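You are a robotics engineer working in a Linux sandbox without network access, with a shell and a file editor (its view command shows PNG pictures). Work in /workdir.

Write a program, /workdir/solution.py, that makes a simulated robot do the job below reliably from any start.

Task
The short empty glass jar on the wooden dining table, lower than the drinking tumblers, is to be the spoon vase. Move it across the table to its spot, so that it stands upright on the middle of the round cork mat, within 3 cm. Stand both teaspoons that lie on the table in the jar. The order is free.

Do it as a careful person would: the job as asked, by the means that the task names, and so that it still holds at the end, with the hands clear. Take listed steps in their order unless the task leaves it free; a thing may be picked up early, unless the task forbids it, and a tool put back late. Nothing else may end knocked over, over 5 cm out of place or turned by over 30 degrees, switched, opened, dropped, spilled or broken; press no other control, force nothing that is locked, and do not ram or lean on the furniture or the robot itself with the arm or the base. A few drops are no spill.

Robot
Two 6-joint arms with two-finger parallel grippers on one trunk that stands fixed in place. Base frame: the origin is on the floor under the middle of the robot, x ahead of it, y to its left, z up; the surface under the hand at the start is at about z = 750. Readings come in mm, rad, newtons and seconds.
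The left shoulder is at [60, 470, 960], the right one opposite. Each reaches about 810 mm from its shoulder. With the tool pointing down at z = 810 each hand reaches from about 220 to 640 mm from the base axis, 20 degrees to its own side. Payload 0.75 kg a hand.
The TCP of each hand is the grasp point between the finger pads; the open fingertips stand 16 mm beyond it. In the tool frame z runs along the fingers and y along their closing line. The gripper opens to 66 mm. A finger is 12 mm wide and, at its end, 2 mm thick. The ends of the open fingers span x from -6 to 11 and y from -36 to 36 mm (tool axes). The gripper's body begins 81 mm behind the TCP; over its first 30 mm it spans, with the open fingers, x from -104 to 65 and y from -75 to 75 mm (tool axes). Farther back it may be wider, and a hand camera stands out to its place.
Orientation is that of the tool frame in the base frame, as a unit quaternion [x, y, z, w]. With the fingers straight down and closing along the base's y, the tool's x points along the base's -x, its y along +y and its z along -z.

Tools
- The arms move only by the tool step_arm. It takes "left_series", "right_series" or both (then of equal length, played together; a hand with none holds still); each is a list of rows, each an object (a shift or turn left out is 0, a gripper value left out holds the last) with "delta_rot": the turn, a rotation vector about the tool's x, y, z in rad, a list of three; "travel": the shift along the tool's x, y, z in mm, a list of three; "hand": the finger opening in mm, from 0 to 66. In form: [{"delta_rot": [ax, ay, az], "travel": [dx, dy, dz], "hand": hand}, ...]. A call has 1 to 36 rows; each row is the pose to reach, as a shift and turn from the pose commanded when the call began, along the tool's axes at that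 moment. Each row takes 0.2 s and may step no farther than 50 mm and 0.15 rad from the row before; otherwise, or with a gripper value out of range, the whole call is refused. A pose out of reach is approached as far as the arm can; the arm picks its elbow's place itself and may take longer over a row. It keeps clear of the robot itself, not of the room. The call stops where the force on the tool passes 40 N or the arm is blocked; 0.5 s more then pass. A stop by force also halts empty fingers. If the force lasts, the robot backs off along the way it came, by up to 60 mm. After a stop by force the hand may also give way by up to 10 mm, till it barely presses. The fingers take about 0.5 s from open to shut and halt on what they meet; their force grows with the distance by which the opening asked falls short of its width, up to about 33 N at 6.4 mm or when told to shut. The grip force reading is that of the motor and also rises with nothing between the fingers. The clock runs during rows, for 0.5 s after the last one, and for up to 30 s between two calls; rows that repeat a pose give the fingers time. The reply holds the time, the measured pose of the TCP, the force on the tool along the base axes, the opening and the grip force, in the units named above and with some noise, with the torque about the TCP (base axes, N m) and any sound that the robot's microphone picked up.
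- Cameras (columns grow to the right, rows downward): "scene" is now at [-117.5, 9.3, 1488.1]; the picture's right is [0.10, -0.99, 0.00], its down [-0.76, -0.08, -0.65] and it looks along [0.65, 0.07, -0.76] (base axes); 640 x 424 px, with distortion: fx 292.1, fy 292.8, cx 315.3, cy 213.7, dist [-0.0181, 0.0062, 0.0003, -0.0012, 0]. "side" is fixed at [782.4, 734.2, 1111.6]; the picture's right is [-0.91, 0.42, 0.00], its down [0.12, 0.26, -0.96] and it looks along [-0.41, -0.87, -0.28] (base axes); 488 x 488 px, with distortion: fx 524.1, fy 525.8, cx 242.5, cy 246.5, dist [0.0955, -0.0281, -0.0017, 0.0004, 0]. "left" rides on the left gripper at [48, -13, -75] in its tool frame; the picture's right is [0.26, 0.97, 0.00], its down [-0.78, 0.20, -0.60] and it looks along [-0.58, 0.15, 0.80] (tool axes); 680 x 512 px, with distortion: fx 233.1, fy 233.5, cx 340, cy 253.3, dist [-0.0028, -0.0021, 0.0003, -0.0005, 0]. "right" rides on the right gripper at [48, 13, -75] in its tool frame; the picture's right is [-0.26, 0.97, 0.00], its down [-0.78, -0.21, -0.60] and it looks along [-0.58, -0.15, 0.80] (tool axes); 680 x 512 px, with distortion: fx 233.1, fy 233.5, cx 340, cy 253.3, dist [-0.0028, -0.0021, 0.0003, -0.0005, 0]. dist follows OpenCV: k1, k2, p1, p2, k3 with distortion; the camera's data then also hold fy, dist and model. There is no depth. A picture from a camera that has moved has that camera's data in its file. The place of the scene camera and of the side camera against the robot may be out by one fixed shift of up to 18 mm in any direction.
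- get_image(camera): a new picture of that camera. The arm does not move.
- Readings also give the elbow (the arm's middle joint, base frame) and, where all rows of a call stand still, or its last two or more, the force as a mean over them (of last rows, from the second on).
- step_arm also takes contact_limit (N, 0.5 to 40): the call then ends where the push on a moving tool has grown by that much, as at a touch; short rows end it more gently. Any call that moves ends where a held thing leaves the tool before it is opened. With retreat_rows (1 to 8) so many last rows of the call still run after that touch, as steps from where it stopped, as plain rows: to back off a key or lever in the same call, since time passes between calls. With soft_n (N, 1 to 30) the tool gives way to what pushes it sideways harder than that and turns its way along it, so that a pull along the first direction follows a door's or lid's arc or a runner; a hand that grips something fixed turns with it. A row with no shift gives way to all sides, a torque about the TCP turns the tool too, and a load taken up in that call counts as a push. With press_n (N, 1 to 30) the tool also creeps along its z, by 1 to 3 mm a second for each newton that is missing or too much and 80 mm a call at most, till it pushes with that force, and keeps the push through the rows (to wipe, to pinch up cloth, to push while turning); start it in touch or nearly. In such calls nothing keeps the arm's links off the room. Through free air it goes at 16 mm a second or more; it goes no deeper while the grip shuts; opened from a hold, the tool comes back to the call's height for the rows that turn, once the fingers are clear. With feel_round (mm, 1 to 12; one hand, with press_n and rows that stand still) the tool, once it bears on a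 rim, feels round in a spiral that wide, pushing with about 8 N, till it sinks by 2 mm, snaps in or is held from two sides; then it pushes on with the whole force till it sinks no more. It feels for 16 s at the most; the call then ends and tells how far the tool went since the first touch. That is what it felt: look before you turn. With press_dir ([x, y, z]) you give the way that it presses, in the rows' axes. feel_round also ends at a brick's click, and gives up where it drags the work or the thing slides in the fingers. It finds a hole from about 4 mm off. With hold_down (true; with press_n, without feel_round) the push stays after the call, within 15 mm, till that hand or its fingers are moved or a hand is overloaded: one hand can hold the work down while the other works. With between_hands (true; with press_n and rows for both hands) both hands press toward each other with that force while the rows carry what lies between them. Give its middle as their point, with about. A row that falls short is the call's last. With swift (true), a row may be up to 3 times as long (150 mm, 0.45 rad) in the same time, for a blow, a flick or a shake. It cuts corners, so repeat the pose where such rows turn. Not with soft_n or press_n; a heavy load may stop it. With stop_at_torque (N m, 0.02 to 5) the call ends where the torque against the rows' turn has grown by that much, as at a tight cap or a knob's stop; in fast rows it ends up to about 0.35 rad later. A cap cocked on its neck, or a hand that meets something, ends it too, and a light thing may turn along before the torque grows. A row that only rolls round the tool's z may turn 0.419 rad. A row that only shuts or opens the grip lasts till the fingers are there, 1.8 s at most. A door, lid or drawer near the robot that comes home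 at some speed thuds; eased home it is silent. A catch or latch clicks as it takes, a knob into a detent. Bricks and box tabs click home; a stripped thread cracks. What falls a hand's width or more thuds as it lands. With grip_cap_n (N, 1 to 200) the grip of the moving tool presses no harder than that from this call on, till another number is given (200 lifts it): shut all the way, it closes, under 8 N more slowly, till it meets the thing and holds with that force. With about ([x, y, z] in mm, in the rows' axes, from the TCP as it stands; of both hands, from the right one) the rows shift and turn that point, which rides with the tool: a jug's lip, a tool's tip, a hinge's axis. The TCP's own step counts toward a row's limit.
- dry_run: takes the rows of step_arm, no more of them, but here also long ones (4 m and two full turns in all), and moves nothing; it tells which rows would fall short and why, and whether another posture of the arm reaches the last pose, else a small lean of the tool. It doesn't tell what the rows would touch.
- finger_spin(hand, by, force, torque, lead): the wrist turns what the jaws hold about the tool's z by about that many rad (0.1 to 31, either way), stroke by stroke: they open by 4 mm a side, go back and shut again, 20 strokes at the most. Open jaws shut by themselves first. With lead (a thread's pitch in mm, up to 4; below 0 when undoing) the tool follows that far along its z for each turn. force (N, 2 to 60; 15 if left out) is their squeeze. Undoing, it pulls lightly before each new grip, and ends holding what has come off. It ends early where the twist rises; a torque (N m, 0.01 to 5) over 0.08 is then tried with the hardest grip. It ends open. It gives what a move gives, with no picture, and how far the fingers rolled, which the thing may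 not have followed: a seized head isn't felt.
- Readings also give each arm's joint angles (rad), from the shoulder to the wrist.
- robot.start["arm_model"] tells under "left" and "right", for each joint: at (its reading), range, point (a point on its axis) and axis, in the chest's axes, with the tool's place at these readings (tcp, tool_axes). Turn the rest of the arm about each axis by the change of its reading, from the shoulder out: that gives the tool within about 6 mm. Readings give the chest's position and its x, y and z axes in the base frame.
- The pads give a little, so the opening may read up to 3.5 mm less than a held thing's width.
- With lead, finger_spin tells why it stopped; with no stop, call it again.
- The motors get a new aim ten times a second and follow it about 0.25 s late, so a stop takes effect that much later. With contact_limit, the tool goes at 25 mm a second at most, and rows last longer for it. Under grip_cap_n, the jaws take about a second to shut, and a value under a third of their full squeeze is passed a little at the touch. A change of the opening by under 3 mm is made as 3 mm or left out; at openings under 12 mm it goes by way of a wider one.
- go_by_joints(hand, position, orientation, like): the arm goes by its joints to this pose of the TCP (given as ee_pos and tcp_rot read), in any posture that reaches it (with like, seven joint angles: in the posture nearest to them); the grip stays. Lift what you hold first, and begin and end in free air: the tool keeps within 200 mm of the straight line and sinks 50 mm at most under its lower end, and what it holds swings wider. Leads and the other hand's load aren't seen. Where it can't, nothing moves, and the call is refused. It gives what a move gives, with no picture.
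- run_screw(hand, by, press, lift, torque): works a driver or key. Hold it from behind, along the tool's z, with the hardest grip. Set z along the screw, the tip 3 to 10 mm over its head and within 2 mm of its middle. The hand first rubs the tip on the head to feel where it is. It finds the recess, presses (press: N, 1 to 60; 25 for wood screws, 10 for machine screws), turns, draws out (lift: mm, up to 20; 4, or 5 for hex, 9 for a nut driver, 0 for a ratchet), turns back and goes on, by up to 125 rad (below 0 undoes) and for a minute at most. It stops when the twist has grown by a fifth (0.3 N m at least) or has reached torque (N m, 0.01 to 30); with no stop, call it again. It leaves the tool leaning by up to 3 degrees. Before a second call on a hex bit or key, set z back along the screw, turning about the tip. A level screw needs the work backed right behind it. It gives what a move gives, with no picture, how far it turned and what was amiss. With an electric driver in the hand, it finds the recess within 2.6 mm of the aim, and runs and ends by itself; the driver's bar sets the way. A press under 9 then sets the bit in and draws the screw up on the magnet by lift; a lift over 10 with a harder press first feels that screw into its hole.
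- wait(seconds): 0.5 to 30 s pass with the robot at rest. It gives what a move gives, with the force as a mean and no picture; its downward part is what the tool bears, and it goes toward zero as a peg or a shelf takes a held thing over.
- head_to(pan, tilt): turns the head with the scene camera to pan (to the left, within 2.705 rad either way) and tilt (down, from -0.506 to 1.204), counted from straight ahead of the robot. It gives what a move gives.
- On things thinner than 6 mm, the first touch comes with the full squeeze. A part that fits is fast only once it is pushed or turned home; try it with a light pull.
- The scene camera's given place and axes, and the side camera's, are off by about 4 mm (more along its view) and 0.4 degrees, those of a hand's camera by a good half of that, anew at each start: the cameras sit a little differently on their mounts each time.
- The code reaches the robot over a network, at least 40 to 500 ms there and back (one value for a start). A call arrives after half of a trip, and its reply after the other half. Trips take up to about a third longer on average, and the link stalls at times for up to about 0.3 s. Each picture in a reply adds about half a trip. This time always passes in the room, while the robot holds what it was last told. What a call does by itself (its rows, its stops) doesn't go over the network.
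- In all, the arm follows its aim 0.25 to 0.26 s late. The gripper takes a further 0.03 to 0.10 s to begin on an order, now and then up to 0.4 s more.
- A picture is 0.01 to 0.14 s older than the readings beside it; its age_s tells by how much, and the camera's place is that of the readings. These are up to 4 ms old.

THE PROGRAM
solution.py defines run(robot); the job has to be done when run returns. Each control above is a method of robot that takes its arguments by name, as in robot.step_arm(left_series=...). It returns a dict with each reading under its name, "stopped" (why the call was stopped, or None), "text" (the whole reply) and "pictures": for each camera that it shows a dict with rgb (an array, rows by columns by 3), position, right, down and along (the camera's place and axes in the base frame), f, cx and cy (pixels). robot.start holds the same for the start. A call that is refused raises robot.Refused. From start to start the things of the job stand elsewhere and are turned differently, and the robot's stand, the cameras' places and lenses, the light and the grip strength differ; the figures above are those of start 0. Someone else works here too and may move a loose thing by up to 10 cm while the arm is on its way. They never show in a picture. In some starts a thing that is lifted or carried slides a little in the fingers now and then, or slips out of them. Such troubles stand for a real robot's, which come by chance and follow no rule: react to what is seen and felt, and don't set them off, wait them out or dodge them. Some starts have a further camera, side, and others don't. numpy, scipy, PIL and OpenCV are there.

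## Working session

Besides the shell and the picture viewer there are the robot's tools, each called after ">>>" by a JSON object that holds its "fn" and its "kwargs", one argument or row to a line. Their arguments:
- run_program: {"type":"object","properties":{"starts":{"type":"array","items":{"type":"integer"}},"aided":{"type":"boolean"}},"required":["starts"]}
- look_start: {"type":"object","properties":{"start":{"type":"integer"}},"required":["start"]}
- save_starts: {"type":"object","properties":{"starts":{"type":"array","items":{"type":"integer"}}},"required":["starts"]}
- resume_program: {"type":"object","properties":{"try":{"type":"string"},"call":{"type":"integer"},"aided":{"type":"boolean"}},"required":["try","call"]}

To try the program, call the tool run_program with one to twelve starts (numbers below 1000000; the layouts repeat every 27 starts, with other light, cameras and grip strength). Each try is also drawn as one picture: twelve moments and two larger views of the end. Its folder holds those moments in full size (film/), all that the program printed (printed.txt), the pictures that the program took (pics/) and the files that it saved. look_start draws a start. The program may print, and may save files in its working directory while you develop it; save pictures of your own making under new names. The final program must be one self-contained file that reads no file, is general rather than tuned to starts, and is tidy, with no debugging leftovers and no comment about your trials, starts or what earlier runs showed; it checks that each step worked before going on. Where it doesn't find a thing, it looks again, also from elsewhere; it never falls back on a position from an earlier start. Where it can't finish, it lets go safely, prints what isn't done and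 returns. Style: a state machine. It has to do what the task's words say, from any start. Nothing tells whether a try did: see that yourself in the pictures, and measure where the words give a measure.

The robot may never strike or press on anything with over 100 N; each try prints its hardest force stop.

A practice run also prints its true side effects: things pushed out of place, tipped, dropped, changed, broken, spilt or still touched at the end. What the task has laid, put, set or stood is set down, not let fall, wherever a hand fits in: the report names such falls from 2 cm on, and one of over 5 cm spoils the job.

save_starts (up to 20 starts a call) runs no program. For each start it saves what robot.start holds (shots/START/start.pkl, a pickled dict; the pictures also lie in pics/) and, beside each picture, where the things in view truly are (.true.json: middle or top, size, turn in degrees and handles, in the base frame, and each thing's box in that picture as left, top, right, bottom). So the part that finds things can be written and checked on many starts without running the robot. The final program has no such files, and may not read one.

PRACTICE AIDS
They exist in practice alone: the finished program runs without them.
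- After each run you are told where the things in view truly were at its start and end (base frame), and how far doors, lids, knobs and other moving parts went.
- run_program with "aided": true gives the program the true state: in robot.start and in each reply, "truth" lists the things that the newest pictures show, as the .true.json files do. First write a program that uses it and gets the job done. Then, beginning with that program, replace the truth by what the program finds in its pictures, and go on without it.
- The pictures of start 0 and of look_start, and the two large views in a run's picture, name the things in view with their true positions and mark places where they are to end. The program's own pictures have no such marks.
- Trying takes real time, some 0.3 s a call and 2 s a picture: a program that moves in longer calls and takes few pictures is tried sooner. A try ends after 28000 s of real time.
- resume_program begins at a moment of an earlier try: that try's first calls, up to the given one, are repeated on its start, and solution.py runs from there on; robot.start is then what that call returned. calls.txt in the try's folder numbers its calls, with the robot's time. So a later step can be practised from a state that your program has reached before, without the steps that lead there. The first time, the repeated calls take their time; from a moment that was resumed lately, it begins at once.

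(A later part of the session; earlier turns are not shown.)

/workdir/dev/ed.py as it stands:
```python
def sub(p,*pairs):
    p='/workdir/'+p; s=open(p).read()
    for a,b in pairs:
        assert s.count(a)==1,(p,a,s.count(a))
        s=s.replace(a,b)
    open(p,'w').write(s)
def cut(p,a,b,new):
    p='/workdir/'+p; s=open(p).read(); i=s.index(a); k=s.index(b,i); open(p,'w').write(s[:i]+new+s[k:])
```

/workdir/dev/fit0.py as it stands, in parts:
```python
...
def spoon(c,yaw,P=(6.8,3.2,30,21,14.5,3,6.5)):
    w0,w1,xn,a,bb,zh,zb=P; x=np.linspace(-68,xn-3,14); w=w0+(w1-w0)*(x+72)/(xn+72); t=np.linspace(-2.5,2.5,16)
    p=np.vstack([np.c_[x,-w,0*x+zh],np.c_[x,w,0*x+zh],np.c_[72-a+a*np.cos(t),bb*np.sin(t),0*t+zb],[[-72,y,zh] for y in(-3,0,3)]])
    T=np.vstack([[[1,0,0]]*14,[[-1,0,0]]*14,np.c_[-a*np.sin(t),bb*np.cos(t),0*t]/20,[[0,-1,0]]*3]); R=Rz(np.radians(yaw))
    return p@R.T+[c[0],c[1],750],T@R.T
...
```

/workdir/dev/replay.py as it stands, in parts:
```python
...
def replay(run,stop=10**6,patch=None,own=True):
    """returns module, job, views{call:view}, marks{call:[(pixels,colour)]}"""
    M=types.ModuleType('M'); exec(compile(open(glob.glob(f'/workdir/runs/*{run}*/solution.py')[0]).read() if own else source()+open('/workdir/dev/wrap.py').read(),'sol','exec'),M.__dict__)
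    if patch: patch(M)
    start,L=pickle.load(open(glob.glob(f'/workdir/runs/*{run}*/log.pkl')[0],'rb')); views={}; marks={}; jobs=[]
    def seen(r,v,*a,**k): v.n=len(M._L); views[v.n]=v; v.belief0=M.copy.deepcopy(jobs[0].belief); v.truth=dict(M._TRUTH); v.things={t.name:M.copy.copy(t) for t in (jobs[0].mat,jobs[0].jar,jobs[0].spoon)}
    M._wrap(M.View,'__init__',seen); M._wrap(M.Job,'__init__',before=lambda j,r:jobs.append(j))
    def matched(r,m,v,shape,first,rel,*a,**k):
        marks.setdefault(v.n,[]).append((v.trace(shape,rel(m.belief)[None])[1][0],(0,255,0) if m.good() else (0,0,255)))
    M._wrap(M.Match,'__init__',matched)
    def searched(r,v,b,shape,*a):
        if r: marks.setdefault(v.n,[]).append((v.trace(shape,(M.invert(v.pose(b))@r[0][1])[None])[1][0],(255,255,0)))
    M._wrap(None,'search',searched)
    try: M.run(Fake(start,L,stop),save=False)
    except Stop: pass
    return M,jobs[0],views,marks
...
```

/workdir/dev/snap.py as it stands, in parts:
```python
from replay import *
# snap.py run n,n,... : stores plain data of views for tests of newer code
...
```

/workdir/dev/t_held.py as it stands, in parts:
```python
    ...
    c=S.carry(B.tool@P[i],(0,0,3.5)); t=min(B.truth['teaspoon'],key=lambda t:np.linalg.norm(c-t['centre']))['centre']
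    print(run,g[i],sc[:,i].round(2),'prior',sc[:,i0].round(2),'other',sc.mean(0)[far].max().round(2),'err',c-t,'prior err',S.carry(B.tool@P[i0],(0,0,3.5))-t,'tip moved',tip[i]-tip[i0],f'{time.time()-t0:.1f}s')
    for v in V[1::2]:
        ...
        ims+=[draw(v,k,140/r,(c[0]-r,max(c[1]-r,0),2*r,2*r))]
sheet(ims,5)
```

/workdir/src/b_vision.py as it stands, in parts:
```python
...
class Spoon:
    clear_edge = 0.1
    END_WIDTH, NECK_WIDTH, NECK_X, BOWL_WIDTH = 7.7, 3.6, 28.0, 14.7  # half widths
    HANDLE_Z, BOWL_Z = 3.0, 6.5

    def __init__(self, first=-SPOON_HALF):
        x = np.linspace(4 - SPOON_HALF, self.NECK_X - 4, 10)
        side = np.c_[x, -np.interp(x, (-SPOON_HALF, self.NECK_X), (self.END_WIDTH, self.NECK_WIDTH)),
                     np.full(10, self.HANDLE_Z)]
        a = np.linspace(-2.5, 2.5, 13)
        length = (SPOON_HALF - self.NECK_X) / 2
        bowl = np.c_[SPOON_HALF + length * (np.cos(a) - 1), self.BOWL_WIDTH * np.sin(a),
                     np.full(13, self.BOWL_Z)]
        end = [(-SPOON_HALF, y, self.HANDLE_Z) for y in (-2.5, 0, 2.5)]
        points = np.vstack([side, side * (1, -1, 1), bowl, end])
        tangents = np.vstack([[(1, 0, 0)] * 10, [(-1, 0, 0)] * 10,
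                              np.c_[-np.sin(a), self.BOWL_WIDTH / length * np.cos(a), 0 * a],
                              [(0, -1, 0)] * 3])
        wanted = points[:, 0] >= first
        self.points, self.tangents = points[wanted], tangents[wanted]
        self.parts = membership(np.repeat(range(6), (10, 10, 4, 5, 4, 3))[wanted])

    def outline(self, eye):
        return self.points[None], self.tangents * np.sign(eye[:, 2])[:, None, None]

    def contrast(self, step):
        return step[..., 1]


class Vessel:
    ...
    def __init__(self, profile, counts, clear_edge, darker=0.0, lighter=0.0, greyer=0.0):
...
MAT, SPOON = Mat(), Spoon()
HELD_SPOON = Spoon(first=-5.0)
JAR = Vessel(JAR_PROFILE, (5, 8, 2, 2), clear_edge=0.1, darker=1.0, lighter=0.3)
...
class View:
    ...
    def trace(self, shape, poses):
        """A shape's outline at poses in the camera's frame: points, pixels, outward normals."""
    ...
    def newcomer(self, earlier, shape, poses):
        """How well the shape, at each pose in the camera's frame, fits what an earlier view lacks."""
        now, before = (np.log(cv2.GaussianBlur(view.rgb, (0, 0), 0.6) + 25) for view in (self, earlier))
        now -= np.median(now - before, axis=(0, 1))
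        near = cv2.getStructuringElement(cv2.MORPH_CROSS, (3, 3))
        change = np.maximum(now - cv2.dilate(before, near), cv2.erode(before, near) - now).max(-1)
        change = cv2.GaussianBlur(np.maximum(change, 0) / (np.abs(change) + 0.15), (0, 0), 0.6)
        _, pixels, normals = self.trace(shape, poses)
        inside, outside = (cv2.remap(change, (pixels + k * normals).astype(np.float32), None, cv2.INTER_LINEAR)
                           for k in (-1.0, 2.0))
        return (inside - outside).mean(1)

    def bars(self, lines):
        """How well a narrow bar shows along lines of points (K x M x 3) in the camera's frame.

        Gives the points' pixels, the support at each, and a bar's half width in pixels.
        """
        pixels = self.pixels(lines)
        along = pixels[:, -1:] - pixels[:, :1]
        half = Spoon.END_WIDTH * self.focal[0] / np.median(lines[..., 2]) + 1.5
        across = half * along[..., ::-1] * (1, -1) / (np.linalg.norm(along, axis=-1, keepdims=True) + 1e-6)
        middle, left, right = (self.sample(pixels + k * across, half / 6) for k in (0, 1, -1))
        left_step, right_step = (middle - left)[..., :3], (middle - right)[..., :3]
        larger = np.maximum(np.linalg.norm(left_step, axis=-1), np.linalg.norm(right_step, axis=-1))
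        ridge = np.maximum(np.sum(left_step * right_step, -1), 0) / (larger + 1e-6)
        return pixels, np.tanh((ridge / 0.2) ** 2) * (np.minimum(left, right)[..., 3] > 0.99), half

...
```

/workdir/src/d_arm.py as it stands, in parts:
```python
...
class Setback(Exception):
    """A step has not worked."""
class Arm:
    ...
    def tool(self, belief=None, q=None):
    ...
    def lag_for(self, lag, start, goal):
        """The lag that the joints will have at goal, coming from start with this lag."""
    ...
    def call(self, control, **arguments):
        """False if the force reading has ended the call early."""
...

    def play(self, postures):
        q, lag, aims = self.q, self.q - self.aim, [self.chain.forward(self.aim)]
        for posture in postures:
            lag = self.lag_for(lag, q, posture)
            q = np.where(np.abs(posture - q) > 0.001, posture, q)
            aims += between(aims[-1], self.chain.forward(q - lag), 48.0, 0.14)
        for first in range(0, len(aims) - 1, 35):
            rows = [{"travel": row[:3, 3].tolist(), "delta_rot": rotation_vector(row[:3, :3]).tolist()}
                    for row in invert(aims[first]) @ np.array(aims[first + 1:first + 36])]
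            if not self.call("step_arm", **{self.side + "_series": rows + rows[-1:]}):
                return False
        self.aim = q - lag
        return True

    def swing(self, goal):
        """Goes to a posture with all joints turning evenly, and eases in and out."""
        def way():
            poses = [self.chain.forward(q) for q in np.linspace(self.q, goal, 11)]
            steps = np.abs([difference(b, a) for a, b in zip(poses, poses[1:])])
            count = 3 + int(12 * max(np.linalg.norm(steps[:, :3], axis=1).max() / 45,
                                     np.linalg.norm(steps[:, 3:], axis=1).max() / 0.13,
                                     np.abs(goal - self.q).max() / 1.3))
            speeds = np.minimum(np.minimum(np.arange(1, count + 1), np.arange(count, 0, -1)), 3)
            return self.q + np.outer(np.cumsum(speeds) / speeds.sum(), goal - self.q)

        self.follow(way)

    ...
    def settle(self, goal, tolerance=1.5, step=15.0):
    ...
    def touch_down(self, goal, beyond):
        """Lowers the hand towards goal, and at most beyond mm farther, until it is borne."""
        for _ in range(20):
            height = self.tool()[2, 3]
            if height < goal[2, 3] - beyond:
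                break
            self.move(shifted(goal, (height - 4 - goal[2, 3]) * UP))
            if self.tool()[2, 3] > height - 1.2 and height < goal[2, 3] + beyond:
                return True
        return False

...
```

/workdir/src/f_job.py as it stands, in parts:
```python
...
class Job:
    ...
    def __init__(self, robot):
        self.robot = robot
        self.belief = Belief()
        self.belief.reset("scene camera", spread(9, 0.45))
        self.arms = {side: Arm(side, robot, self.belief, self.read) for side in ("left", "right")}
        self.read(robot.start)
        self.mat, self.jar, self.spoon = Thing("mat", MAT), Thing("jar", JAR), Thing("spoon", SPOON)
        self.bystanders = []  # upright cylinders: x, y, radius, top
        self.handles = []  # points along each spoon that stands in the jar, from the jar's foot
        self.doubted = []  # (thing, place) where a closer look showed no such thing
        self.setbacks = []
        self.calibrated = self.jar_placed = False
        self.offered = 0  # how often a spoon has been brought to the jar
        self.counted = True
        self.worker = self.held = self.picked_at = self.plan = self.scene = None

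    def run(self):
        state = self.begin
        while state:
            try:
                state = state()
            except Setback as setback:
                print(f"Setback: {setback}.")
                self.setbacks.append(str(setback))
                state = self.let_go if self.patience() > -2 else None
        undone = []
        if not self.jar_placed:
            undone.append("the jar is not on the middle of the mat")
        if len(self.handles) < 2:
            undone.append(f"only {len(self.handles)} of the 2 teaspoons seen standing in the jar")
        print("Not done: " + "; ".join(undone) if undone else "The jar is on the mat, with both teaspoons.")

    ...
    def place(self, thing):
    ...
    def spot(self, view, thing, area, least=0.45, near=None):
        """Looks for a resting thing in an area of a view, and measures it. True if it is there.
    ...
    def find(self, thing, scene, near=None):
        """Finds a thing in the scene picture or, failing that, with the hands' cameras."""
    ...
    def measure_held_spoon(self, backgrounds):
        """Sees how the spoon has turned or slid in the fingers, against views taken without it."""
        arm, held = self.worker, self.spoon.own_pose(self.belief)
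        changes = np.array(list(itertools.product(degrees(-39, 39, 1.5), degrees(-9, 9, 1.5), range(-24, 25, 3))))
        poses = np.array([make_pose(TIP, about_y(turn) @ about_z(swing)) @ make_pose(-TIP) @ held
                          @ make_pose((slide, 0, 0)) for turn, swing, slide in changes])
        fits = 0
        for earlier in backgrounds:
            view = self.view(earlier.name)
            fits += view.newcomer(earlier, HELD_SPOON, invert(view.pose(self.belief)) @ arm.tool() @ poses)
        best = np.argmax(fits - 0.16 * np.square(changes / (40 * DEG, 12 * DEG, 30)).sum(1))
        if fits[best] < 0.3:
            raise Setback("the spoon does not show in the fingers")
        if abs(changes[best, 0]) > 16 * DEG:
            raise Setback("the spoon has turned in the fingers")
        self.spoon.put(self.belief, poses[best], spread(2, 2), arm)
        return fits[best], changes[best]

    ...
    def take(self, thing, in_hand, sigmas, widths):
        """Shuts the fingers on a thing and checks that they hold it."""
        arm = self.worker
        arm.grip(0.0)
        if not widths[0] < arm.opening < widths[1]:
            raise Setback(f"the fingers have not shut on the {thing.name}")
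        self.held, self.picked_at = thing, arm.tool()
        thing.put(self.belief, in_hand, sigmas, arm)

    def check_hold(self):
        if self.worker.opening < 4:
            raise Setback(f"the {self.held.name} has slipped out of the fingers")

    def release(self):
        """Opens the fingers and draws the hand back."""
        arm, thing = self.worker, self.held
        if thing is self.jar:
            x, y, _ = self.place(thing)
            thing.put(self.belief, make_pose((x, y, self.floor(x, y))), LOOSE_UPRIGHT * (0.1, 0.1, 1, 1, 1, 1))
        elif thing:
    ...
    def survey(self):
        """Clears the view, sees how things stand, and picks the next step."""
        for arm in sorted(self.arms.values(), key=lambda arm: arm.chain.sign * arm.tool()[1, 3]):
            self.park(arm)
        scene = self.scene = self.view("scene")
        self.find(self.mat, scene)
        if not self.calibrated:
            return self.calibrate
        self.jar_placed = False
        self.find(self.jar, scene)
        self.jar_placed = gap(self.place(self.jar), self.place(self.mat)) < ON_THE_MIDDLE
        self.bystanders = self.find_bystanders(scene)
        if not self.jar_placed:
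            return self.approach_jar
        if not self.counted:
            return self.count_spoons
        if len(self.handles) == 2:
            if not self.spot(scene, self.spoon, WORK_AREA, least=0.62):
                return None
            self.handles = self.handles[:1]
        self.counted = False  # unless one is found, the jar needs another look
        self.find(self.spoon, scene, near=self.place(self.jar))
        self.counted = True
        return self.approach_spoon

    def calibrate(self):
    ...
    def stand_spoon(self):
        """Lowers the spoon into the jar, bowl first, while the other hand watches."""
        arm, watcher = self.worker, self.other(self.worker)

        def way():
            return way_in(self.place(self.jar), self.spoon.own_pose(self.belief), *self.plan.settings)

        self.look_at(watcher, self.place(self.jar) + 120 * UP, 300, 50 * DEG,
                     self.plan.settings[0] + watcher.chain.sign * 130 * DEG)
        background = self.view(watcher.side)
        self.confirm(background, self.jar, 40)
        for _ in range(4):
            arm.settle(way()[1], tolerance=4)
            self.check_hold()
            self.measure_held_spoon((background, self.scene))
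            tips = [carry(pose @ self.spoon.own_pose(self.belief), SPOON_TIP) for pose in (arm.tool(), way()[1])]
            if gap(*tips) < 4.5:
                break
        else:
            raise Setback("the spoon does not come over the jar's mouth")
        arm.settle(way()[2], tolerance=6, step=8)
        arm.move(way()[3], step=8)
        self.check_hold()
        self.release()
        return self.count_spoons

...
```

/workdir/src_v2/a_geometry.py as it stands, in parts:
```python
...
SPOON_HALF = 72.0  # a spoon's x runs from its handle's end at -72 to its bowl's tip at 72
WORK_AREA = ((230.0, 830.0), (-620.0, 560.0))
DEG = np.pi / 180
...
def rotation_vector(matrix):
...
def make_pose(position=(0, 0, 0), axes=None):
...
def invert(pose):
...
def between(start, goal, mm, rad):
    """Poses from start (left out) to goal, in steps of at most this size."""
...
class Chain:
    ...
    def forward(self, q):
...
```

View /workdir/runs/012_start33/film.png

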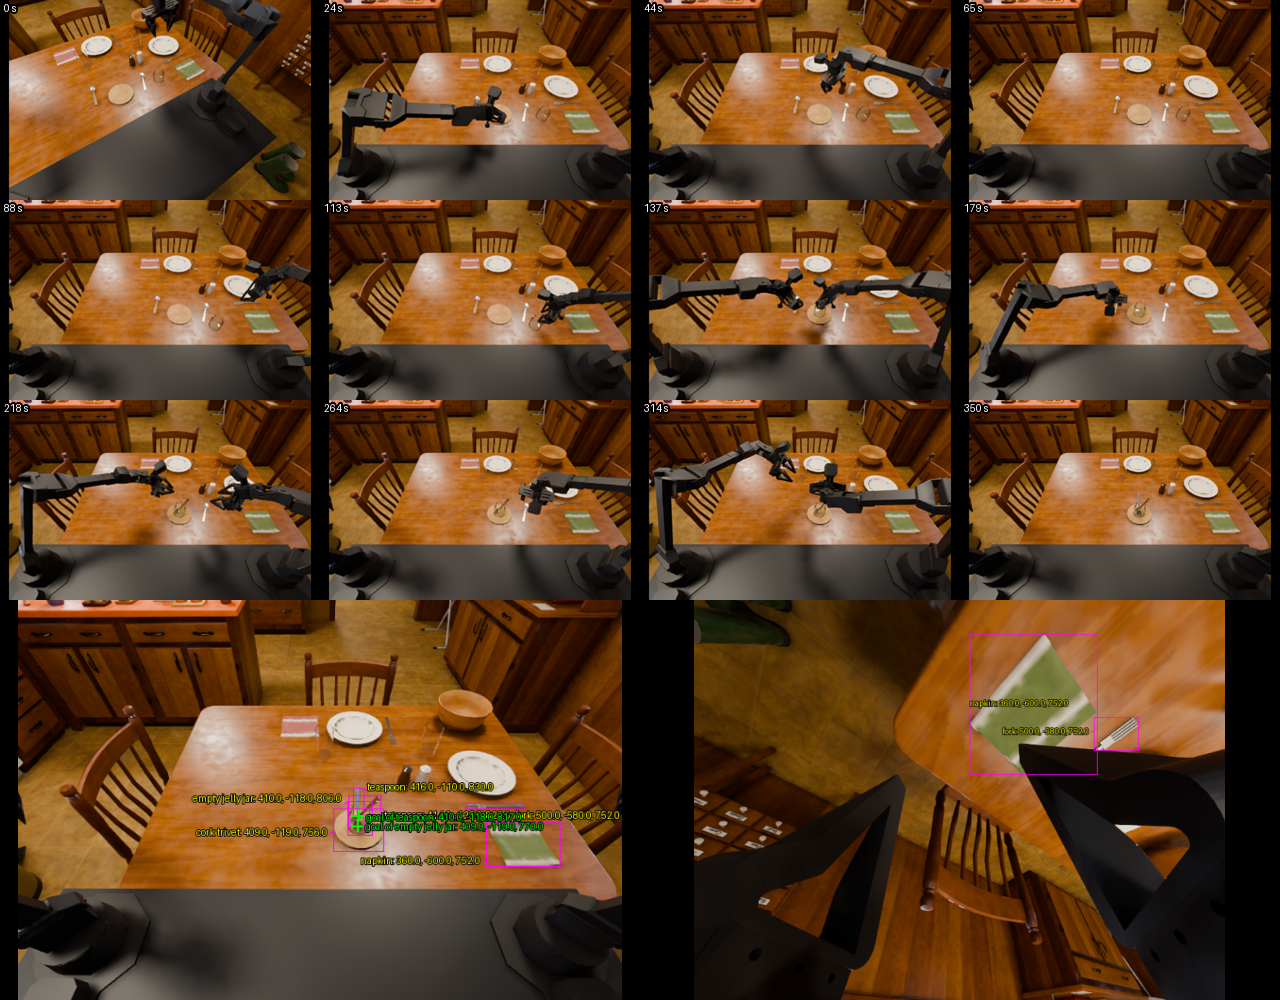

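```bash
cd /workdir && python3 - <<'E'
import pickle,numpy as np,glob,re
np.set_printoptions(precision=1,suppress=True,linewidth=200)
st,L=pickle.load(open('runs/012_start33/log.pkl','rb'))
for n in range(111,118):
    c,k,r=L[n-1]; print(n,r['right_ee_pos'],r['right_contact_force'],r['right_torque'],r['right_grip_width'],r['right_finger_force'],r['stopped'])
for f in sorted(glob.glob('runs/012*/log.pkl')):
    st,L=pickle.load(open(f,'rb'))
    for n,(c,k,r) in enumerate(L):
        for s in ('left','right'):
            rows=k.get(s+'_series')
            if rows and rows[0].get('hand')==0 and r[s+'_grip_width']<30:
                print(f[9:16],n+1,s,'z',[L[n+d][2].get(s+'_ee_pos',[0,0,0])[2] for d in (-3,-2,-1,0)],'Fz',[L[n+d][2].get(s+'_contact_force',[0,0,0])[2] for d in (-3,-2,-1,0)],r[s+'_grip_width'])
E
```

```text
111 [367.9, -267.0, 771.5] [3.4, 2.9, 6.0] [-0.21, 0.18, -0.18] 40.0 0.0 None
112 [368.0, -267.1, 766.9] [-9.8, -8.4, 6.1] [-0.27, 0.17, -0.19] 40.0 0.0 None
113 [369.1, -264.8, 766.0] [-1.1, 2.4, 14.3] [-0.66, 0.28, -0.17] 40.6 1.8 None
114 [369.6, -264.9, 765.9] [-5.9, 4.5, 24.6] [-0.74, 0.54, -0.36] 40.9 2.5 None
115 [368.6, -267.7, 765.8] [-3.5, -1.5, -1.6] [0.2, -0.17, 0.2] 35.6 0.1 stopped in row 1 (right hand): the force on the tool passed its limit at 54 N (the readings are from after the stop); the commanded pose is now the measured one
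116 [368.2, -268.2, 765.8] [-1.3, -0.7, -0.8] [0.25, -0.23, 0.15] 13.6 26.7 None
117 [368.1, -265.8, 838.7] [-0.8, -1.5, -12.4] [0.22, -0.21, 0.13] 13.6 27.1 None
start27 66 right z [771.4, 766.0, 765.5, 765.9] Fz [5.4, 5.0, 13.8, 10.3] 13.7
start27 107 left z [770.3, 765.8, 765.6, 765.7] Fz [3.1, 4.3, 8.6, 6.6] 13.7
start29 62 right z [772.2, 767.8, 767.4, 767.4] Fz [5.1, 6.0, 12.8, 10.1] 13.7
start29 99 left z [770.9, 766.6, 766.5, 766.6] Fz [6.4, 7.9, 20.6, 13.9] 13.7
start30 65 left z [767.2, 765.0, 764.9, 764.7] Fz [6.0, 13.2, 21.2, 16.5] 13.7
start30 105 right z [770.2, 767.3, 767.2, 767.4] Fz [5.7, 9.6, 15.1, 15.4] 13.7
start33 81 left z [767.4, 765.2, 765.2, 765.6] Fz [5.3, 5.9, 11.8, 10.8] 13.6
start33 116 right z [766.0, 765.9, 765.8, 765.8] Fz [14.3, 24.6, -1.6, -0.8] 13.6
start46 77 left z [770.0, 766.9, 766.9, 767.0] Fz [3.9, 7.8, 11.8, 9.6] 13.8
start46 114 right z [769.5, 766.3, 765.5, 765.5] Fz [5.6, 5.5, 17.7, 14.1] 13.6
start47 70 right z [772.6, 770.6, 770.8, 770.7] Fz [5.2, 8.0, 9.4, 9.1] 13.3
start47 105 left z [773.3, 767.5, 767.3, 767.4] Fz [5.0, 6.5, 16.2, 12.5] 13.6
```

```bash
cd /workdir && python3 - <<'E'
import sys; sys.path.insert(0,'/workdir/dev')
from ed import *
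cut('src/d_arm.py',"    def play(self","    def swing",'''    def play(self, postures):
        """Sends aims that lead the postures by as much as the joints will lag."""
        q, lag, aims = self.q, self.q - self.aim, []
        for posture in postures:
            lag = self.lag_for(lag, q, posture)
            q = np.where(np.abs(posture - q) > 0.001, posture, q)
            aims.append(q - lag)
        return self.send(aims)

    def send(self, aims):
        poses = [self.chain.forward(self.aim)]
        for aim in aims:
            poses += between(poses[-1], self.chain.forward(aim), 48.0, 0.14)
        for first in range(0, len(poses) - 1, 35):
            rows = [{"travel": row[:3, 3].tolist(), "delta_rot": rotation_vector(row[:3, :3]).tolist()}
                    for row in invert(poses[first]) @ np.array(poses[first + 1:first + 36])]
            if not self.call("step_arm", **{self.side + "_series": rows + rows[-1:]}):
                return False
        self.aim = aims[-1]
        return True

''')
sub('src/d_arm.py',('''until it is borne."""
''','''until it is lightly borne."""
        free_lag = self.q - self.aim
'''),('''                return True
        return False

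    def grip''','''                self.send([0.3 * self.aim + 0.7 * (self.q - free_lag)])
                return True
        return False

    def grip'''))
E
(python3 dev/snap.py 012_start27 54,71,73,74,79,80 ; python3 dev/snap.py 012_start33 102,122,124,125) 2>&1 | tail -1 & (python3 dev/snap.py 012_start46 100,118,120,121; python3 dev/snap.py 012_start47 93,110,112,113) 2>&1 | tail -1; wait
for s in 27 33 46 47; do grep -E "search scene spoon|held|STATE stand" -A0 runs/012_start$s/log.txt | grep -v "^--" | cut -c1-40 | tr '\n' ' '; grep -A6 "STATE stand" runs/012_start$s/log.txt | grep track | cut -c1-30 | tr '\n' ' '; echo; done
```

```text
Setback: the jar does not show where it was.
Setback: the jar does not show where it was.
 122.7 #54   search scene spoon 0.82@449  158.0 #69 STATE stand_spoon  166.3 #74   held 0.42 [ 0. -3.  0.] at   168.4 #77   held 0.42 [0.  1.5 3. ] at   170.4 #80   held 0.35 [0. 0. 0.] at [62  201.7 #94   search scene spoon 0.76@599  238.9 #110 STATE stand_spoon  246.9 #115   held 0.67 [ 0. -3.  0.] at  249.0 #118   held 0.61 [0. 0. 0.] at [6  282.1 #133   search scene spoon 0.48@39  163.8 #71   track left jar Tr  244.4 #112   track right jar  
 156.8 #66   search scene spoon 0.81@488  198.1 #83 STATE stand_spoon  206.1 #88   held 1.09 [-1.5  1.5  0. ]   243.2 #102   search scene spoon 0.81@42  303.0 #120 STATE stand_spoon  312.4 #125   held 0.36 [ 0.  -1.5  3. ]  347.8 #140   search scene spoon 0.69@51  202.8 #85   track right jar T  309.4 #122   track left jar T 
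 140.3 #64   search scene spoon 0.82@505  174.9 #80 STATE stand_spoon  183.6 #86   held 0.66 [ 0.  -1.5  3. ]   214.0 #100   search scene spoon 0.68@73  252.3 #116 STATE stand_spoon  260.4 #121   held 0.35 [ 0.  -1.5 -3. ]  290.1 #135   search scene spoon 0.53@28  180.3 #82   track right jar T  258.1 #118   track left jar T 
 133.5 #55   search scene spoon 0.78@569  173.1 #73 STATE stand_spoon  182.8 #79   held 0.61 [0. 0. 0.] at [58  218.3 #93   search scene spoon 0.78@568  259.2 #108 STATE stand_spoon  267.7 #113   held 0.34 [0.  1.5 3. ] at  302.8 #127   search scene spoon 0.56@71  178.7 #75   track left jar Tr  264.9 #110   track right jar  
```

```bash
cd /workdir && sed -i "s/'prior',sc\[:,i0\].round(2),/'prior',sc[:,i0].round(2),'none',np.array([a.newcomer(v,S.HELD_SPOON,S.invert(v.told)@S.shifted(B.tool,60*S.level(S.heading(B.tool[:,2])))@P) for a,v in zip(V[::2],V[1::2])]).sum(0).max().round(2),/; s/sheet(ims,5)/sheet(ims,4)/" dev/t_held.py && python3 dev/t_held.py 012_start27:71,79,54,80 012_start33:122,124,102,125 012_start46:118,120,100,121 012_start47:110,112,93,113
```

```text
012_start27 [0. 0. 0.] [0.21 0.14] prior [0.21 0.14] none 0.32 other 0.18 err [-1.2  -1.55 -0.72] prior err [-1.2  -1.55 -0.72] tip moved [0. 0. 0.] 0.6s
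012_start33 [ 0.  -1.5  3. ] [0.17 0.19] prior [0.18 0.16] none 0.19 other 0.14 err [-1.58 -5.02 -0.77] prior err [-1.08 -3.65  2.19] tip moved [-0.59 -3.17 -2.94] 0.6s
012_start46 [ 0.  -1.5 -3. ] [0.27 0.07] prior [0.24 0.08] none 0.29 other 0.19 err [-4.52 -1.42  2.03] prior err [-5.32 -0.32 -0.95] tip moved [ 1.36 -2.89  3.  ] 0.6s
012_start47 [0.  1.5 3. ] [0.2  0.14] prior [0.2  0.12] none 0.25 other 0.16 err [-4.15 -2.85 -1.87] prior err [-4.16 -4.33  1.08] tip moved [ 0.54  3.27 -2.92] 0.6s
```

View /workdir/v/a.jpg

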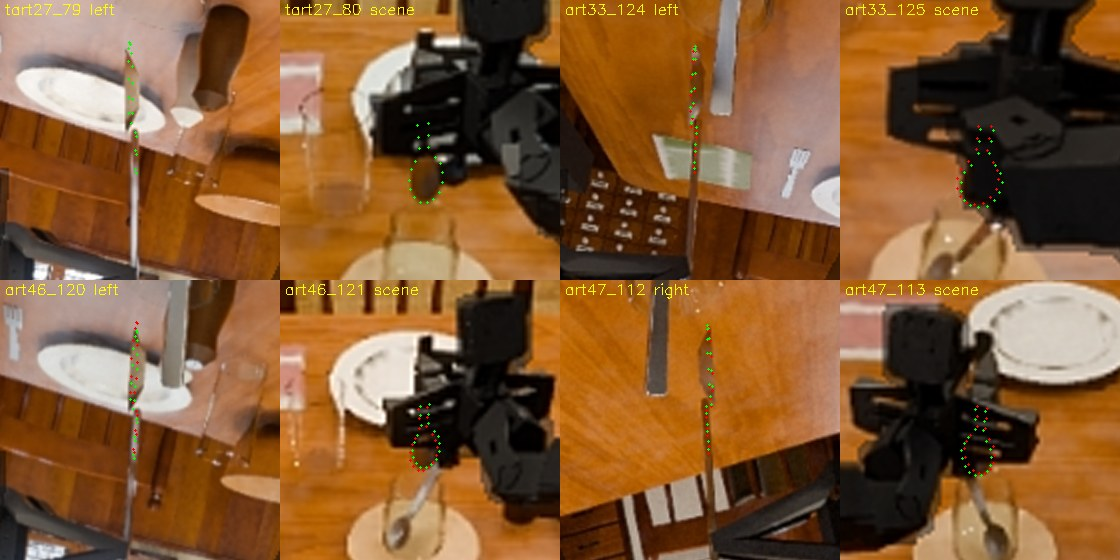

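```bash
cd /workdir && python3 - <<'E'
import sys; sys.path.insert(0,'/workdir/dev')
from ed import *
cut('src/b_vision.py',"        _, pixels, normals = self.trace(shape, poses)\n        inside, outside = (cv2.remap(change","    def bars",'''        layers = np.dstack([change, self.free])
        _, pixels, normals = self.trace(shape, poses)
        margin = max(2.0, 4.5 * self.focal[0] / np.median(poses[:, 2, 3]))
        inside, outside = (cv2.remap(layers, (pixels + k * normals).astype(np.float32), None, cv2.INTER_LINEAR)
                           for k in (-0.7, margin))
        return ((inside - outside)[..., 0] * np.minimum(inside, outside)[..., 1]).mean(1)

''')
sub('src/b_vision.py',("def __init__(self, first=-SPOON_HALF):","def __init__(self, first=-SPOON_HALF, bowl_z=6.5):"),("np.full(13, self.BOWL_Z)","np.full(13, bowl_z)"),("HANDLE_Z, BOWL_Z = 3.0, 6.5","HANDLE_Z = 3.0"),("Spoon(first=-5.0)","Spoon(first=-20.0, bowl_z=4.5)"))
E
sed -i "s/S.shifted(B.tool,60\*S.level(S.heading(B.tool\[:,2\])))/S.shifted(B.tool,110*S.level(S.heading(B.tool[:,2])))/; s/np.array(\[a.newcomer(v,/np.array([v.newcomer(a,/; s/@P) for a,v in zip(V\[::2\],V\[1::2\])\]).sum(0)/@P[np.abs(g[:,0])<16]) for a,v in zip(V[::2],V[1::2])]).sum(0)/" dev/t_held.py; python3 dev/t_held.py 012_start27:71,79,54,80 012_start27:71,73,54,74 012_start33:122,124,102,125 012_start46:118,120,100,121 012_start47:110,112,93,113 010_start29:73,76,53,77 010_start32:131,134,112,135
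```

```text
012_start27 [ 1.5  0.  -3. ] [0.53 0.12] prior [0.37 0.1 ] none 0.16 other 0.33 err [-1.83 -1.79  2.59] prior err [-1.2  -1.55 -0.72] tip moved [-2.36 -0.85  3.74] 1.0s
012_start27 [ 0.  -1.5  3. ] [0.45 0.1 ] prior [0.44 0.06] none 0.19 other 0.29 err [-2.32 -0.55 -0.81] prior err [-2.21  1.01  2.1 ] tip moved [ 0.52 -3.34 -2.88] 0.7s
012_start33 [0. 0. 0.] [0.45 0.04] prior [0.45 0.04] none 0.06 other 0.26 err [-1.08 -3.65  2.19] prior err [-1.08 -3.65  2.19] tip moved [0. 0. 0.] 0.7s
012_start46 [  0.   3. -12.] [0.6  0.09] prior [0.47 0.1 ] none 0.19 other 0.37 err [-4.28  2.12 10.99] prior err [-5.32 -0.32 -0.95] tip moved [-0.08  6.03 12.06] 0.7s
012_start47 [ 0.  -1.5 -6. ] [0.54 0.09] prior [0.49 0.11] none 0.16 other 0.33 err [-3.69 -5.72  7.03] prior err [-4.16 -4.33  1.08] tip moved [-0.07 -3.18  5.97] 1.0s
010_start29 [ 0. -3.  0.] [0.39 0.22] prior [0.26 0.1 ] none 0.08 other 0.21 err [-0.97  3.16  1.72] prior err [-2.51  5.36  2.12] tip moved [ 3.65 -5.23 -0.95] 1.0s
010_start32 [ 0.  -1.5  0. ] [0.54 0.42] prior [0.48 0.43] none 0.05 other 0.35 err [-3.38  0.19  1.93] prior err [-4.34  0.87  1.92] tip moved [ 2.26 -1.6   0.01] 1.1s
```

```bash
cd /workdir && python3 - <<'E'
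import pickle,numpy as np,glob,re
for f in sorted(glob.glob('runs/0*/log.pkl')):
    if f<'runs/008': continue
    st,L=pickle.load(open(f,'rb')); hold=None
    for n,(c,k,r) in enumerate(L):
        if not isinstance(r,dict): continue
        for s in ('left','right'):
            rows=k.get(s+'_series')
            if rows and 'hand' in rows[0]:
                if rows[0]['hand']==0 and 5<r[s+'_grip_width']<30: hold=s; W=[]
                elif hold==s: print(f[5:16],n,*[w for i,w in enumerate(W) if i==0 or w!=W[i-1]]); hold=None
        if hold and hold+'_grip_width' in r: W.append(r[hold+'_grip_width'])
E
```

```text
008_start1/ 111 13.7 13.4
008_start1/ 138 13.4 0.0
008_start1/ 175 13.4 13.2 13.0 12.5
008_start5/ 87 13.7
008_start5/ 121 13.7
008_start5/ 159 13.7
010_start27 84 13.7
010_start27 130 13.7
010_start27 181 13.7
010_start27 225 14.1 13.7
010_start27 271 14.1 13.7
010_start29 81 13.7
010_start32 97 14.0
010_start32 138 14.0 13.8
012_start27 82 13.7
012_start27 121 13.7
012_start29 72 13.7
012_start29 112 13.7 13.3
012_start30 74 13.7 13.5
012_start30 115 13.7
012_start33 90 13.6
012_start33 127 13.6
012_start46 88 13.8
012_start46 123 13.6
012_start47 81 13.3
012_start47 115 13.6
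```

```bash
cd /workdir && python3 - <<'E'
import sys; sys.path.insert(0,'/workdir/dev')
from ed import *
sub('src/b_vision.py',("    HANDLE_Z = 3.0\n","    HANDLE_Z = 3.0\n    TAPER = 2 * (END_WIDTH - NECK_WIDTH) / (SPOON_HALF + NECK_X)\n"))
sub('src/f_job.py',
("range(-24, 25, 3))))","range(-9, 10, 3))))"),("(40 * DEG, 12 * DEG, 30)","(40 * DEG, 9 * DEG, 6)"),
("if fits[best] < 0.3:","if fits[best] < 0.22:"),
("        self.held, self.picked_at = thing, arm.tool()\n","        self.held, self.picked_at, self.pinch = thing, arm.tool(), arm.opening\n"),
("self.picked_at = self.plan = self.scene = None","self.picked_at = self.pinch = self.plan = self.scene = None"),
('''    def check_hold(self):
        if self.worker.opening < 4:
            raise Setback(f"the {self.held.name} has slipped out of the fingers")
''','''    def check_hold(self):
        """Feels that the thing is still held, and by a handle's taper how far it has slid."""
        opening = self.worker.opening
        if opening < 4:
            raise Setback(f"the {self.held.name} has slipped out of the fingers")
        if self.held is self.spoon:
            slide = np.clip((opening - self.pinch) / Spoon.TAPER, -20, 20)
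            self.spoon.origin = self.spoon.origin @ make_pose((slide, 0, 0))
        self.pinch = opening
'''),
('''        arm.settle(way()[2], tolerance=6, step=8)
''','''        arm.settle(way()[2], tolerance=6, step=8)
        self.check_hold()
'''),
('''        if len(self.handles) == 2:
            if not self.spot(scene, self.spoon, WORK_AREA, least=0.62):
                return None
            self.handles = self.handles[:1]
        self.counted = False  # unless one is found, the jar needs another look
        self.find(self.spoon, scene, near=self.place(self.jar))
        self.counted = True
        return self.approach_spoon
''','''        if len(self.handles) == 2:
            self.spoons_left = self.spot(scene, self.spoon, WORK_AREA, least=0.62)
            return self.approach_spoon if self.spoons_left else None
        self.counted = False  # unless a lying one is found, the jar needs another look
        self.find(self.spoon, scene, near=self.place(self.jar))
        self.counted = True
        return self.approach_spoon
'''),
('''        if len(self.handles) < 2:
            undone.append(f"only {len(self.handles)} of the 2 teaspoons seen standing in the jar")
''','''        if self.spoons_left:
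            undone.append("both teaspoons are seen in the jar, yet one more seems to lie on the table"
                          if len(self.handles) == 2 else
                          f"only {len(self.handles)} of the 2 teaspoons seen standing in the jar")
'''),
("        self.counted = True\n        self.worker","        self.counted = self.spoons_left = True\n        self.worker"),
)
E
python3 dev/build.py
```

```text
(no output)
```

>>> {"fn": "run_program", "kwargs": {
  "starts": [28,31,32,34,35,36,37,38,39,40,41],
  "aided": true
}}

```text
start 28: the program ran to its end; ended at 293 s after 132 calls; force stops 0; side effects: none; picture: runs/013_start28/film.png
truly, at the start (base frame, mm): empty jelly jar middle [661.0, -281.0, 794.0], turned -63.0 degrees; cork trivet middle [598.0, -49.0, 756.0], turned -17.0 degrees; teaspoon middle [607.0, 146.0, 753.0], turned -89.0 degrees; window stand middle [3310.0, 2500.0, 390.0], turned 0.0 degrees; teaspoon middle [464.0, -160.0, 753.0], turned 88.0 degrees
truly, at the end (base frame, mm): empty jelly jar middle [601.0, -48.0, 806.0], turned -57.0 degrees; cork trivet middle [598.0, -49.0, 756.0], turned -17.0 degrees; teaspoon middle [601.0, -57.0, 830.0], turned 136.0 degrees; teaspoon middle [608.0, -42.0, 829.0], turned -120.0 degrees; napkin middle [460.0, -550.0, 752.0], its own corners [[536.0, -627.0, 751.0], [537.0, -620.0, 752.0], [531.0, -622.0, 753.0], [530.0, -623.0, 754.0]], 26% lying open
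Setback: the jar does not show where it was.
The jar is on the mat, with both teaspoons.

start 31: the program ran to its end; ended at 319 s after 134 calls; force stops 0; side effects: none; picture: runs/013_start31/film.png
truly, at the start (base frame, mm): empty jelly jar middle [450.0, -380.0, 794.0], turned -89.0 degrees; cork trivet middle [476.0, -96.0, 756.0], turned 155.0 degrees; teaspoon middle [430.0, 165.0, 753.0], turned 56.0 degrees; teaspoon middle [390.0, -240.0, 753.0], turned 180.0 degrees; salt shaker middle [590.0, -320.0, 792.0], turned 90.0 degrees; pepper shaker middle [590.0, -260.0, 792.0], turned 90.0 degrees; napkin middle [460.0, -600.0, 752.0], its own corners [[536.0, -677.0, 751.0], [537.0, -670.0, 752.0], [531.0, -672.0, 753.0], [530.0, -673.0, 754.0]], 26% lying open; fork middle [600.0, -580.0, 752.0], turned 90.0 degrees
truly, at the end (base frame, mm): empty jelly jar middle [476.0, -95.0, 806.0], turned -90.0 degrees; cork trivet middle [476.0, -96.0, 756.0], turned 155.0 degrees; teaspoon middle [488.0, -96.0, 830.0], turned 139.0 degrees; window stand middle [3310.0, 2450.0, 390.0], turned 0.0 degrees; teaspoon middle [481.0, -93.0, 831.0], turned -153.0 degrees; napkin middle [460.0, -600.0, 752.0], its own corners [[536.0, -677.0, 751.0], [537.0, -670.0, 752.0], [531.0, -672.0, 753.0], [530.0, -673.0, 754.0]], 26% lying open; fork middle [600.0, -580.0, 752.0], turned 90.0 degrees
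The jar is on the mat, with both teaspoons.

start 32: the program ran to its end; ended at 307 s after 133 calls; force stops 0; side effects: none; picture: runs/013_start32/film.png
truly, at the start (base frame, mm): empty jelly jar middle [651.0, -299.0, 794.0], turned -141.0 degrees; cork trivet middle [485.0, 5.0, 756.0], turned -109.0 degrees; teaspoon middle [531.0, 247.0, 753.0], turned -161.0 degrees; window stand middle [3210.0, 2500.0, 390.0], turned 0.0 degrees; teaspoon middle [449.0, -218.0, 753.0], turned 116.0 degrees; napkin middle [360.0, -550.0, 752.0], its own corners [[436.0, -627.0, 751.0], [437.0, -620.0, 752.0], [431.0, -622.0, 753.0], [430.0, -623.0, 754.0]], 26% lying open
truly, at the end (base frame, mm): empty jelly jar middle [486.0, 7.0, 806.0], turned -109.0 degrees; cork trivet middle [485.0, 5.0, 756.0], turned -109.0 degrees; teaspoon middle [490.0, 0.0, 830.0], turned 154.0 degrees; window stand middle [3210.0, 2500.0, 390.0], turned 0.0 degrees; teaspoon middle [493.0, 14.0, 829.0], turned -110.0 degrees; napkin middle [360.0, -550.0, 752.0], its own corners [[436.0, -627.0, 751.0], [437.0, -620.0, 752.0], [431.0, -622.0, 753.0], [430.0, -623.0, 754.0]], 26% lying open; fork middle [500.0, -530.0, 752.0], turned 90.0 degrees
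The jar is on the mat, with both teaspoons.

start 34: the program ran to its end; ended at 429 s after 158 calls; force stops 0; side effects: jar h tipped; picture: runs/013_start34/film.png
truly, at the start (base frame, mm): empty jelly jar middle [566.0, -284.0, 794.0], turned -95.0 degrees; cork trivet middle [483.0, 113.0, 756.0], turned 101.0 degrees; teaspoon middle [467.0, 323.0, 753.0], turned -92.0 degrees; teaspoon middle [471.0, -163.0, 753.0], turned -17.0 degrees; salt shaker middle [613.0, -170.0, 792.0], turned 90.0 degrees; pepper shaker middle [613.0, -110.0, 792.0], turned 90.0 degrees; napkin middle [510.0, -450.0, 752.0], its own corners [[586.0, -527.0, 751.0], [587.0, -520.0, 752.0], [581.0, -522.0, 753.0], [580.0, -523.0, 754.0]], 26% lying open
truly, at the end (base frame, mm): empty jelly jar middle [536.0, -318.0, 784.0], turned -8.0 degrees; cork trivet middle [483.0, 113.0, 756.0], turned 101.0 degrees; teaspoon middle [467.0, 323.0, 753.0], turned -92.0 degrees; teaspoon middle [471.0, -163.0, 753.0], turned -17.0 degrees; napkin middle [510.0, -450.0, 752.0], its own corners [[586.0, -527.0, 751.0], [587.0, -520.0, 752.0], [581.0, -522.0, 753.0], [580.0, -523.0, 754.0]], 26% lying open
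Setback: the jar has moved.
Setback: the jar does not show where it was.
Setback: the right arm stopped in row 11 (right hand): the held thing left the tool; the commanded pose is now the measured one.
Setback: no jar is to be seen.
Setback: no jar is to be seen.
Setback: no jar is to be seen.
Setback: no jar is to be seen.
Setback: no jar is to be seen.
Not done: the jar is not on the middle of the mat; only 0 of the 2 teaspoons seen standing in the jar

start 35: the program ran to its end; ended at 408 s after 188 calls; force stops 0; side effects: none; picture: runs/013_start35/film.png
truly, at the start (base frame, mm): empty jelly jar middle [625.0, -200.0, 794.0], turned 94.0 degrees; cork trivet middle [523.0, -11.0, 756.0], turned 124.0 degrees; teaspoon middle [613.0, 309.0, 753.0], turned -130.0 degrees; window stand middle [3309.0, 2551.0, 390.0], turned 0.0 degrees; teaspoon middle [421.0, -306.0, 753.0], turned -14.0 degrees; napkin middle [460.0, -500.0, 752.0], its own corners [[536.0, -577.0, 751.0], [537.0, -570.0, 752.0], [532.0, -572.0, 753.0], [530.0, -573.0, 754.0]], 26% lying open; salt shaker middle [700.0, -272.0, 792.0], turned 90.0 degrees; pepper shaker middle [700.0, -212.0, 792.0], turned 90.0 degrees
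truly, at the end (base frame, mm): empty jelly jar middle [525.0, -8.0, 806.0], turned 118.0 degrees; cork trivet middle [523.0, -11.0, 756.0], turned 124.0 degrees; teaspoon middle [525.0, -14.0, 831.0], turned 126.0 degrees; window stand middle [3309.0, 2551.0, 390.0], turned 0.0 degrees; teaspoon middle [535.0, -8.0, 830.0], turned -152.0 degrees; napkin middle [460.0, -500.0, 752.0], its own corners [[536.0, -577.0, 751.0], [537.0, -570.0, 752.0], [532.0, -572.0, 753.0], [530.0, -573.0, 754.0]], 26% lying open
Setback: the right arm stopped in row 6 (right hand): the held thing left the tool; the commanded pose is now the measured one.
Setback: the right arm stopped in row 5 (right hand): the held thing left the tool; the commanded pose is now the measured one.
The jar is on the mat, with both teaspoons.

start 36: the program ran to its end; ended at 374 s after 163 calls; force stops 0; side effects: none; picture: runs/013_start36/film.png
truly, at the start (base frame, mm): empty jelly jar middle [528.0, -334.0, 794.0], turned -159.0 degrees; cork trivet middle [550.0, -34.0, 756.0], turned 63.0 degrees; teaspoon middle [629.0, 176.0, 753.0], turned -72.0 degrees; window stand middle [3210.0, 2500.0, 390.0], turned 0.0 degrees; teaspoon middle [467.0, -203.0, 753.0], turned 156.0 degrees; napkin middle [360.0, -550.0, 752.0], its own corners [[436.0, -627.0, 751.0], [437.0, -620.0, 752.0], [431.0, -622.0, 753.0], [430.0, -623.0, 754.0]], 26% lying open; fork middle [500.0, -530.0, 752.0], turned 90.0 degrees
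truly, at the end (base frame, mm): empty jelly jar middle [551.0, -35.0, 806.0], turned 176.0 degrees; cork trivet middle [550.0, -34.0, 756.0], turned 63.0 degrees; teaspoon middle [553.0, -42.0, 830.0], turned 139.0 degrees; teaspoon middle [560.0, -31.0, 829.0], turned -131.0 degrees; napkin middle [360.0, -550.0, 752.0], its own corners [[436.0, -627.0, 751.0], [437.0, -620.0, 752.0], [431.0, -622.0, 753.0], [430.0, -623.0, 754.0]], 26% lying open; fork middle [500.0, -530.0, 752.0], turned 90.0 degrees
Setback: the jar does not show where it was.
Setback: the left arm stopped in row 6 (left hand): the held thing left the tool; the commanded pose is now the measured one.
The jar is on the mat, with both teaspoons.

start 37: the program ran to its end; ended at 408 s after 136 calls; force stops 0; side effects: jar h tipped; picture: runs/013_start37/film.png
truly, at the start (base frame, mm): empty jelly jar middle [446.0, -381.0, 794.0], turned -69.0 degrees; cork trivet middle [424.0, -103.0, 756.0], turned -21.0 degrees; teaspoon middle [521.0, 110.0, 753.0], turned -57.0 degrees; teaspoon middle [571.0, -369.0, 753.0], turned 99.0 degrees
truly, at the end (base frame, mm): empty jelly jar middle [382.0, -254.0, 784.0], turned -132.0 degrees; cork trivet middle [424.0, -103.0, 756.0], turned -21.0 degrees; teaspoon middle [521.0, 110.0, 753.0], turned -57.0 degrees; window stand middle [3260.0, 2450.0, 390.0], turned 0.0 degrees; teaspoon middle [571.0, -369.0, 753.0], turned 99.0 degrees; napkin middle [410.0, -600.0, 752.0], its own corners [[486.0, -677.0, 751.0], [487.0, -670.0, 752.0], [481.0, -672.0, 753.0], [480.0, -673.0, 754.0]], 26% lying open; fork middle [550.0, -580.0, 752.0], turned 90.0 degrees
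Setback: the right arm stopped in row 9 (right hand): the held thing left the tool; the commanded pose is now the measured one.
Setback: no jar is to be seen.
Setback: no jar is to be seen.
Setback: no jar is to be seen.
Setback: no jar is to be seen.
Setback: no jar is to be seen.
Not done: the jar is not on the middle of the mat; only 0 of the 2 teaspoons seen standing in the jar

start 38: the program ran to its end; ended at 344 s after 167 calls; force stops 0; side effects: none; picture: runs/013_start38/film.png
truly, at the start (base frame, mm): empty jelly jar middle [634.0, -338.0, 794.0], turned 57.0 degrees; cork trivet middle [551.0, -61.0, 756.0], turned -116.0 degrees; teaspoon middle [562.0, 213.0, 753.0], turned -19.0 degrees; teaspoon middle [542.0, -231.0, 753.0], turned -2.0 degrees
truly, at the end (base frame, mm): empty jelly jar middle [554.0, -61.0, 806.0], turned 66.0 degrees; cork trivet middle [551.0, -61.0, 756.0], turned -116.0 degrees; teaspoon middle [558.0, -65.0, 830.0], turned 148.0 degrees; teaspoon middle [565.0, -59.0, 830.0], turned -138.0 degrees; napkin middle [410.0, -550.0, 752.0], its own corners [[486.0, -627.0, 751.0], [487.0, -620.0, 752.0], [481.0, -622.0, 753.0], [480.0, -623.0, 754.0]], 26% lying open; fork middle [550.0, -530.0, 752.0], turned 90.0 degrees
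Setback: the right arm stopped in row 1 (right hand): the held thing left the tool; the commanded pose is now the measured one.
The jar is on the mat, with both teaspoons.

start 39: the program ran to its end; ended at 283 s after 127 calls; force stops 0; side effects: none; picture: runs/013_start39/film.png
truly, at the start (base frame, mm): empty jelly jar middle [376.0, -353.0, 794.0], turned 141.0 degrees; cork trivet middle [369.0, -103.0, 756.0], turned 76.0 degrees; teaspoon middle [393.0, 49.0, 753.0], turned 179.0 degrees; teaspoon middle [480.0, -315.0, 753.0], turned 97.0 degrees; napkin middle [360.0, -550.0, 752.0], its own corners [[436.0, -627.0, 751.0], [437.0, -620.0, 752.0], [432.0, -622.0, 753.0], [430.0, -623.0, 754.0]], 26% lying open; fork middle [500.0, -530.0, 752.0], turned 90.0 degrees; salt shaker middle [600.0, -341.0, 792.0], turned 90.0 degrees; pepper shaker middle [600.0, -281.0, 792.0], turned 90.0 degrees
truly, at the end (base frame, mm): empty jelly jar middle [371.0, -100.0, 806.0], turned 140.0 degrees; cork trivet middle [369.0, -103.0, 756.0], turned 76.0 degrees; teaspoon middle [376.0, -107.0, 829.0], turned 98.0 degrees; teaspoon middle [376.0, -92.0, 830.0], turned -164.0 degrees; napkin middle [360.0, -550.0, 752.0], its own corners [[436.0, -627.0, 751.0], [437.0, -620.0, 752.0], [432.0, -622.0, 753.0], [430.0, -623.0, 754.0]], 26% lying open; fork middle [500.0, -530.0, 752.0], turned 90.0 degrees
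The jar is on the mat, with both teaspoons.

start 40: the program ran to its end; ended at 301 s after 144 calls; force stops 0; side effects: none; picture: runs/013_start40/film.png
truly, at the start (base frame, mm): empty jelly jar middle [455.0, -325.0, 794.0], turned -87.0 degrees; cork trivet middle [538.0, -22.0, 756.0], turned 67.0 degrees; teaspoon middle [416.0, 269.0, 753.0], turned -59.0 degrees; teaspoon middle [387.0, -190.0, 753.0], turned -180.0 degrees; pepper shaker middle [587.0, -210.0, 792.0], turned 90.0 degrees
truly, at the end (base frame, mm): empty jelly jar middle [542.0, -21.0, 806.0], turned -94.0 degrees; cork trivet middle [538.0, -22.0, 756.0], turned 67.0 degrees; teaspoon middle [550.0, -27.0, 829.0], turned 114.0 degrees; window stand middle [3309.0, 2501.0, 390.0], turned 0.0 degrees; teaspoon middle [545.0, -13.0, 830.0], turned -150.0 degrees; napkin middle [460.0, -550.0, 752.0], its own corners [[536.0, -627.0, 751.0], [537.0, -620.0, 752.0], [532.0, -622.0, 753.0], [530.0, -623.0, 754.0]], 26% lying open; fork middle [600.0, -530.0, 752.0], turned 90.0 degrees
Setback: the spoon has moved.
The jar is on the mat, with both teaspoons.

start 41: the program ran to its end; ended at 290 s after 128 calls; force stops 0; side effects: none; picture: runs/013_start41/film.png
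truly, at the start (base frame, mm): empty jelly jar middle [653.0, -327.0, 794.0], turned 90.0 degrees; cork trivet middle [531.0, -45.0, 756.0], turned 159.0 degrees; teaspoon middle [508.0, 184.0, 753.0], turned 101.0 degrees; teaspoon middle [452.0, -307.0, 753.0], turned 141.0 degrees; napkin middle [410.0, -550.0, 752.0], its own corners [[486.0, -627.0, 751.0], [487.0, -620.0, 752.0], [481.0, -622.0, 753.0], [480.0, -623.0, 754.0]], 26% lying open
truly, at the end (base frame, mm): empty jelly jar middle [534.0, -46.0, 806.0], turned 119.0 degrees; cork trivet middle [531.0, -45.0, 756.0], turned 159.0 degrees; teaspoon middle [547.0, -48.0, 831.0], turned 131.0 degrees; teaspoon middle [541.0, -41.0, 829.0], turned -162.0 degrees; napkin middle [410.0, -550.0, 752.0], its own corners [[486.0, -627.0, 751.0], [487.0, -620.0, 752.0], [481.0, -622.0, 753.0], [480.0, -623.0, 754.0]], 26% lying open; fork middle [550.0, -530.0, 752.0], turned 90.0 degrees
The jar is on the mat, with both teaspoons.
```

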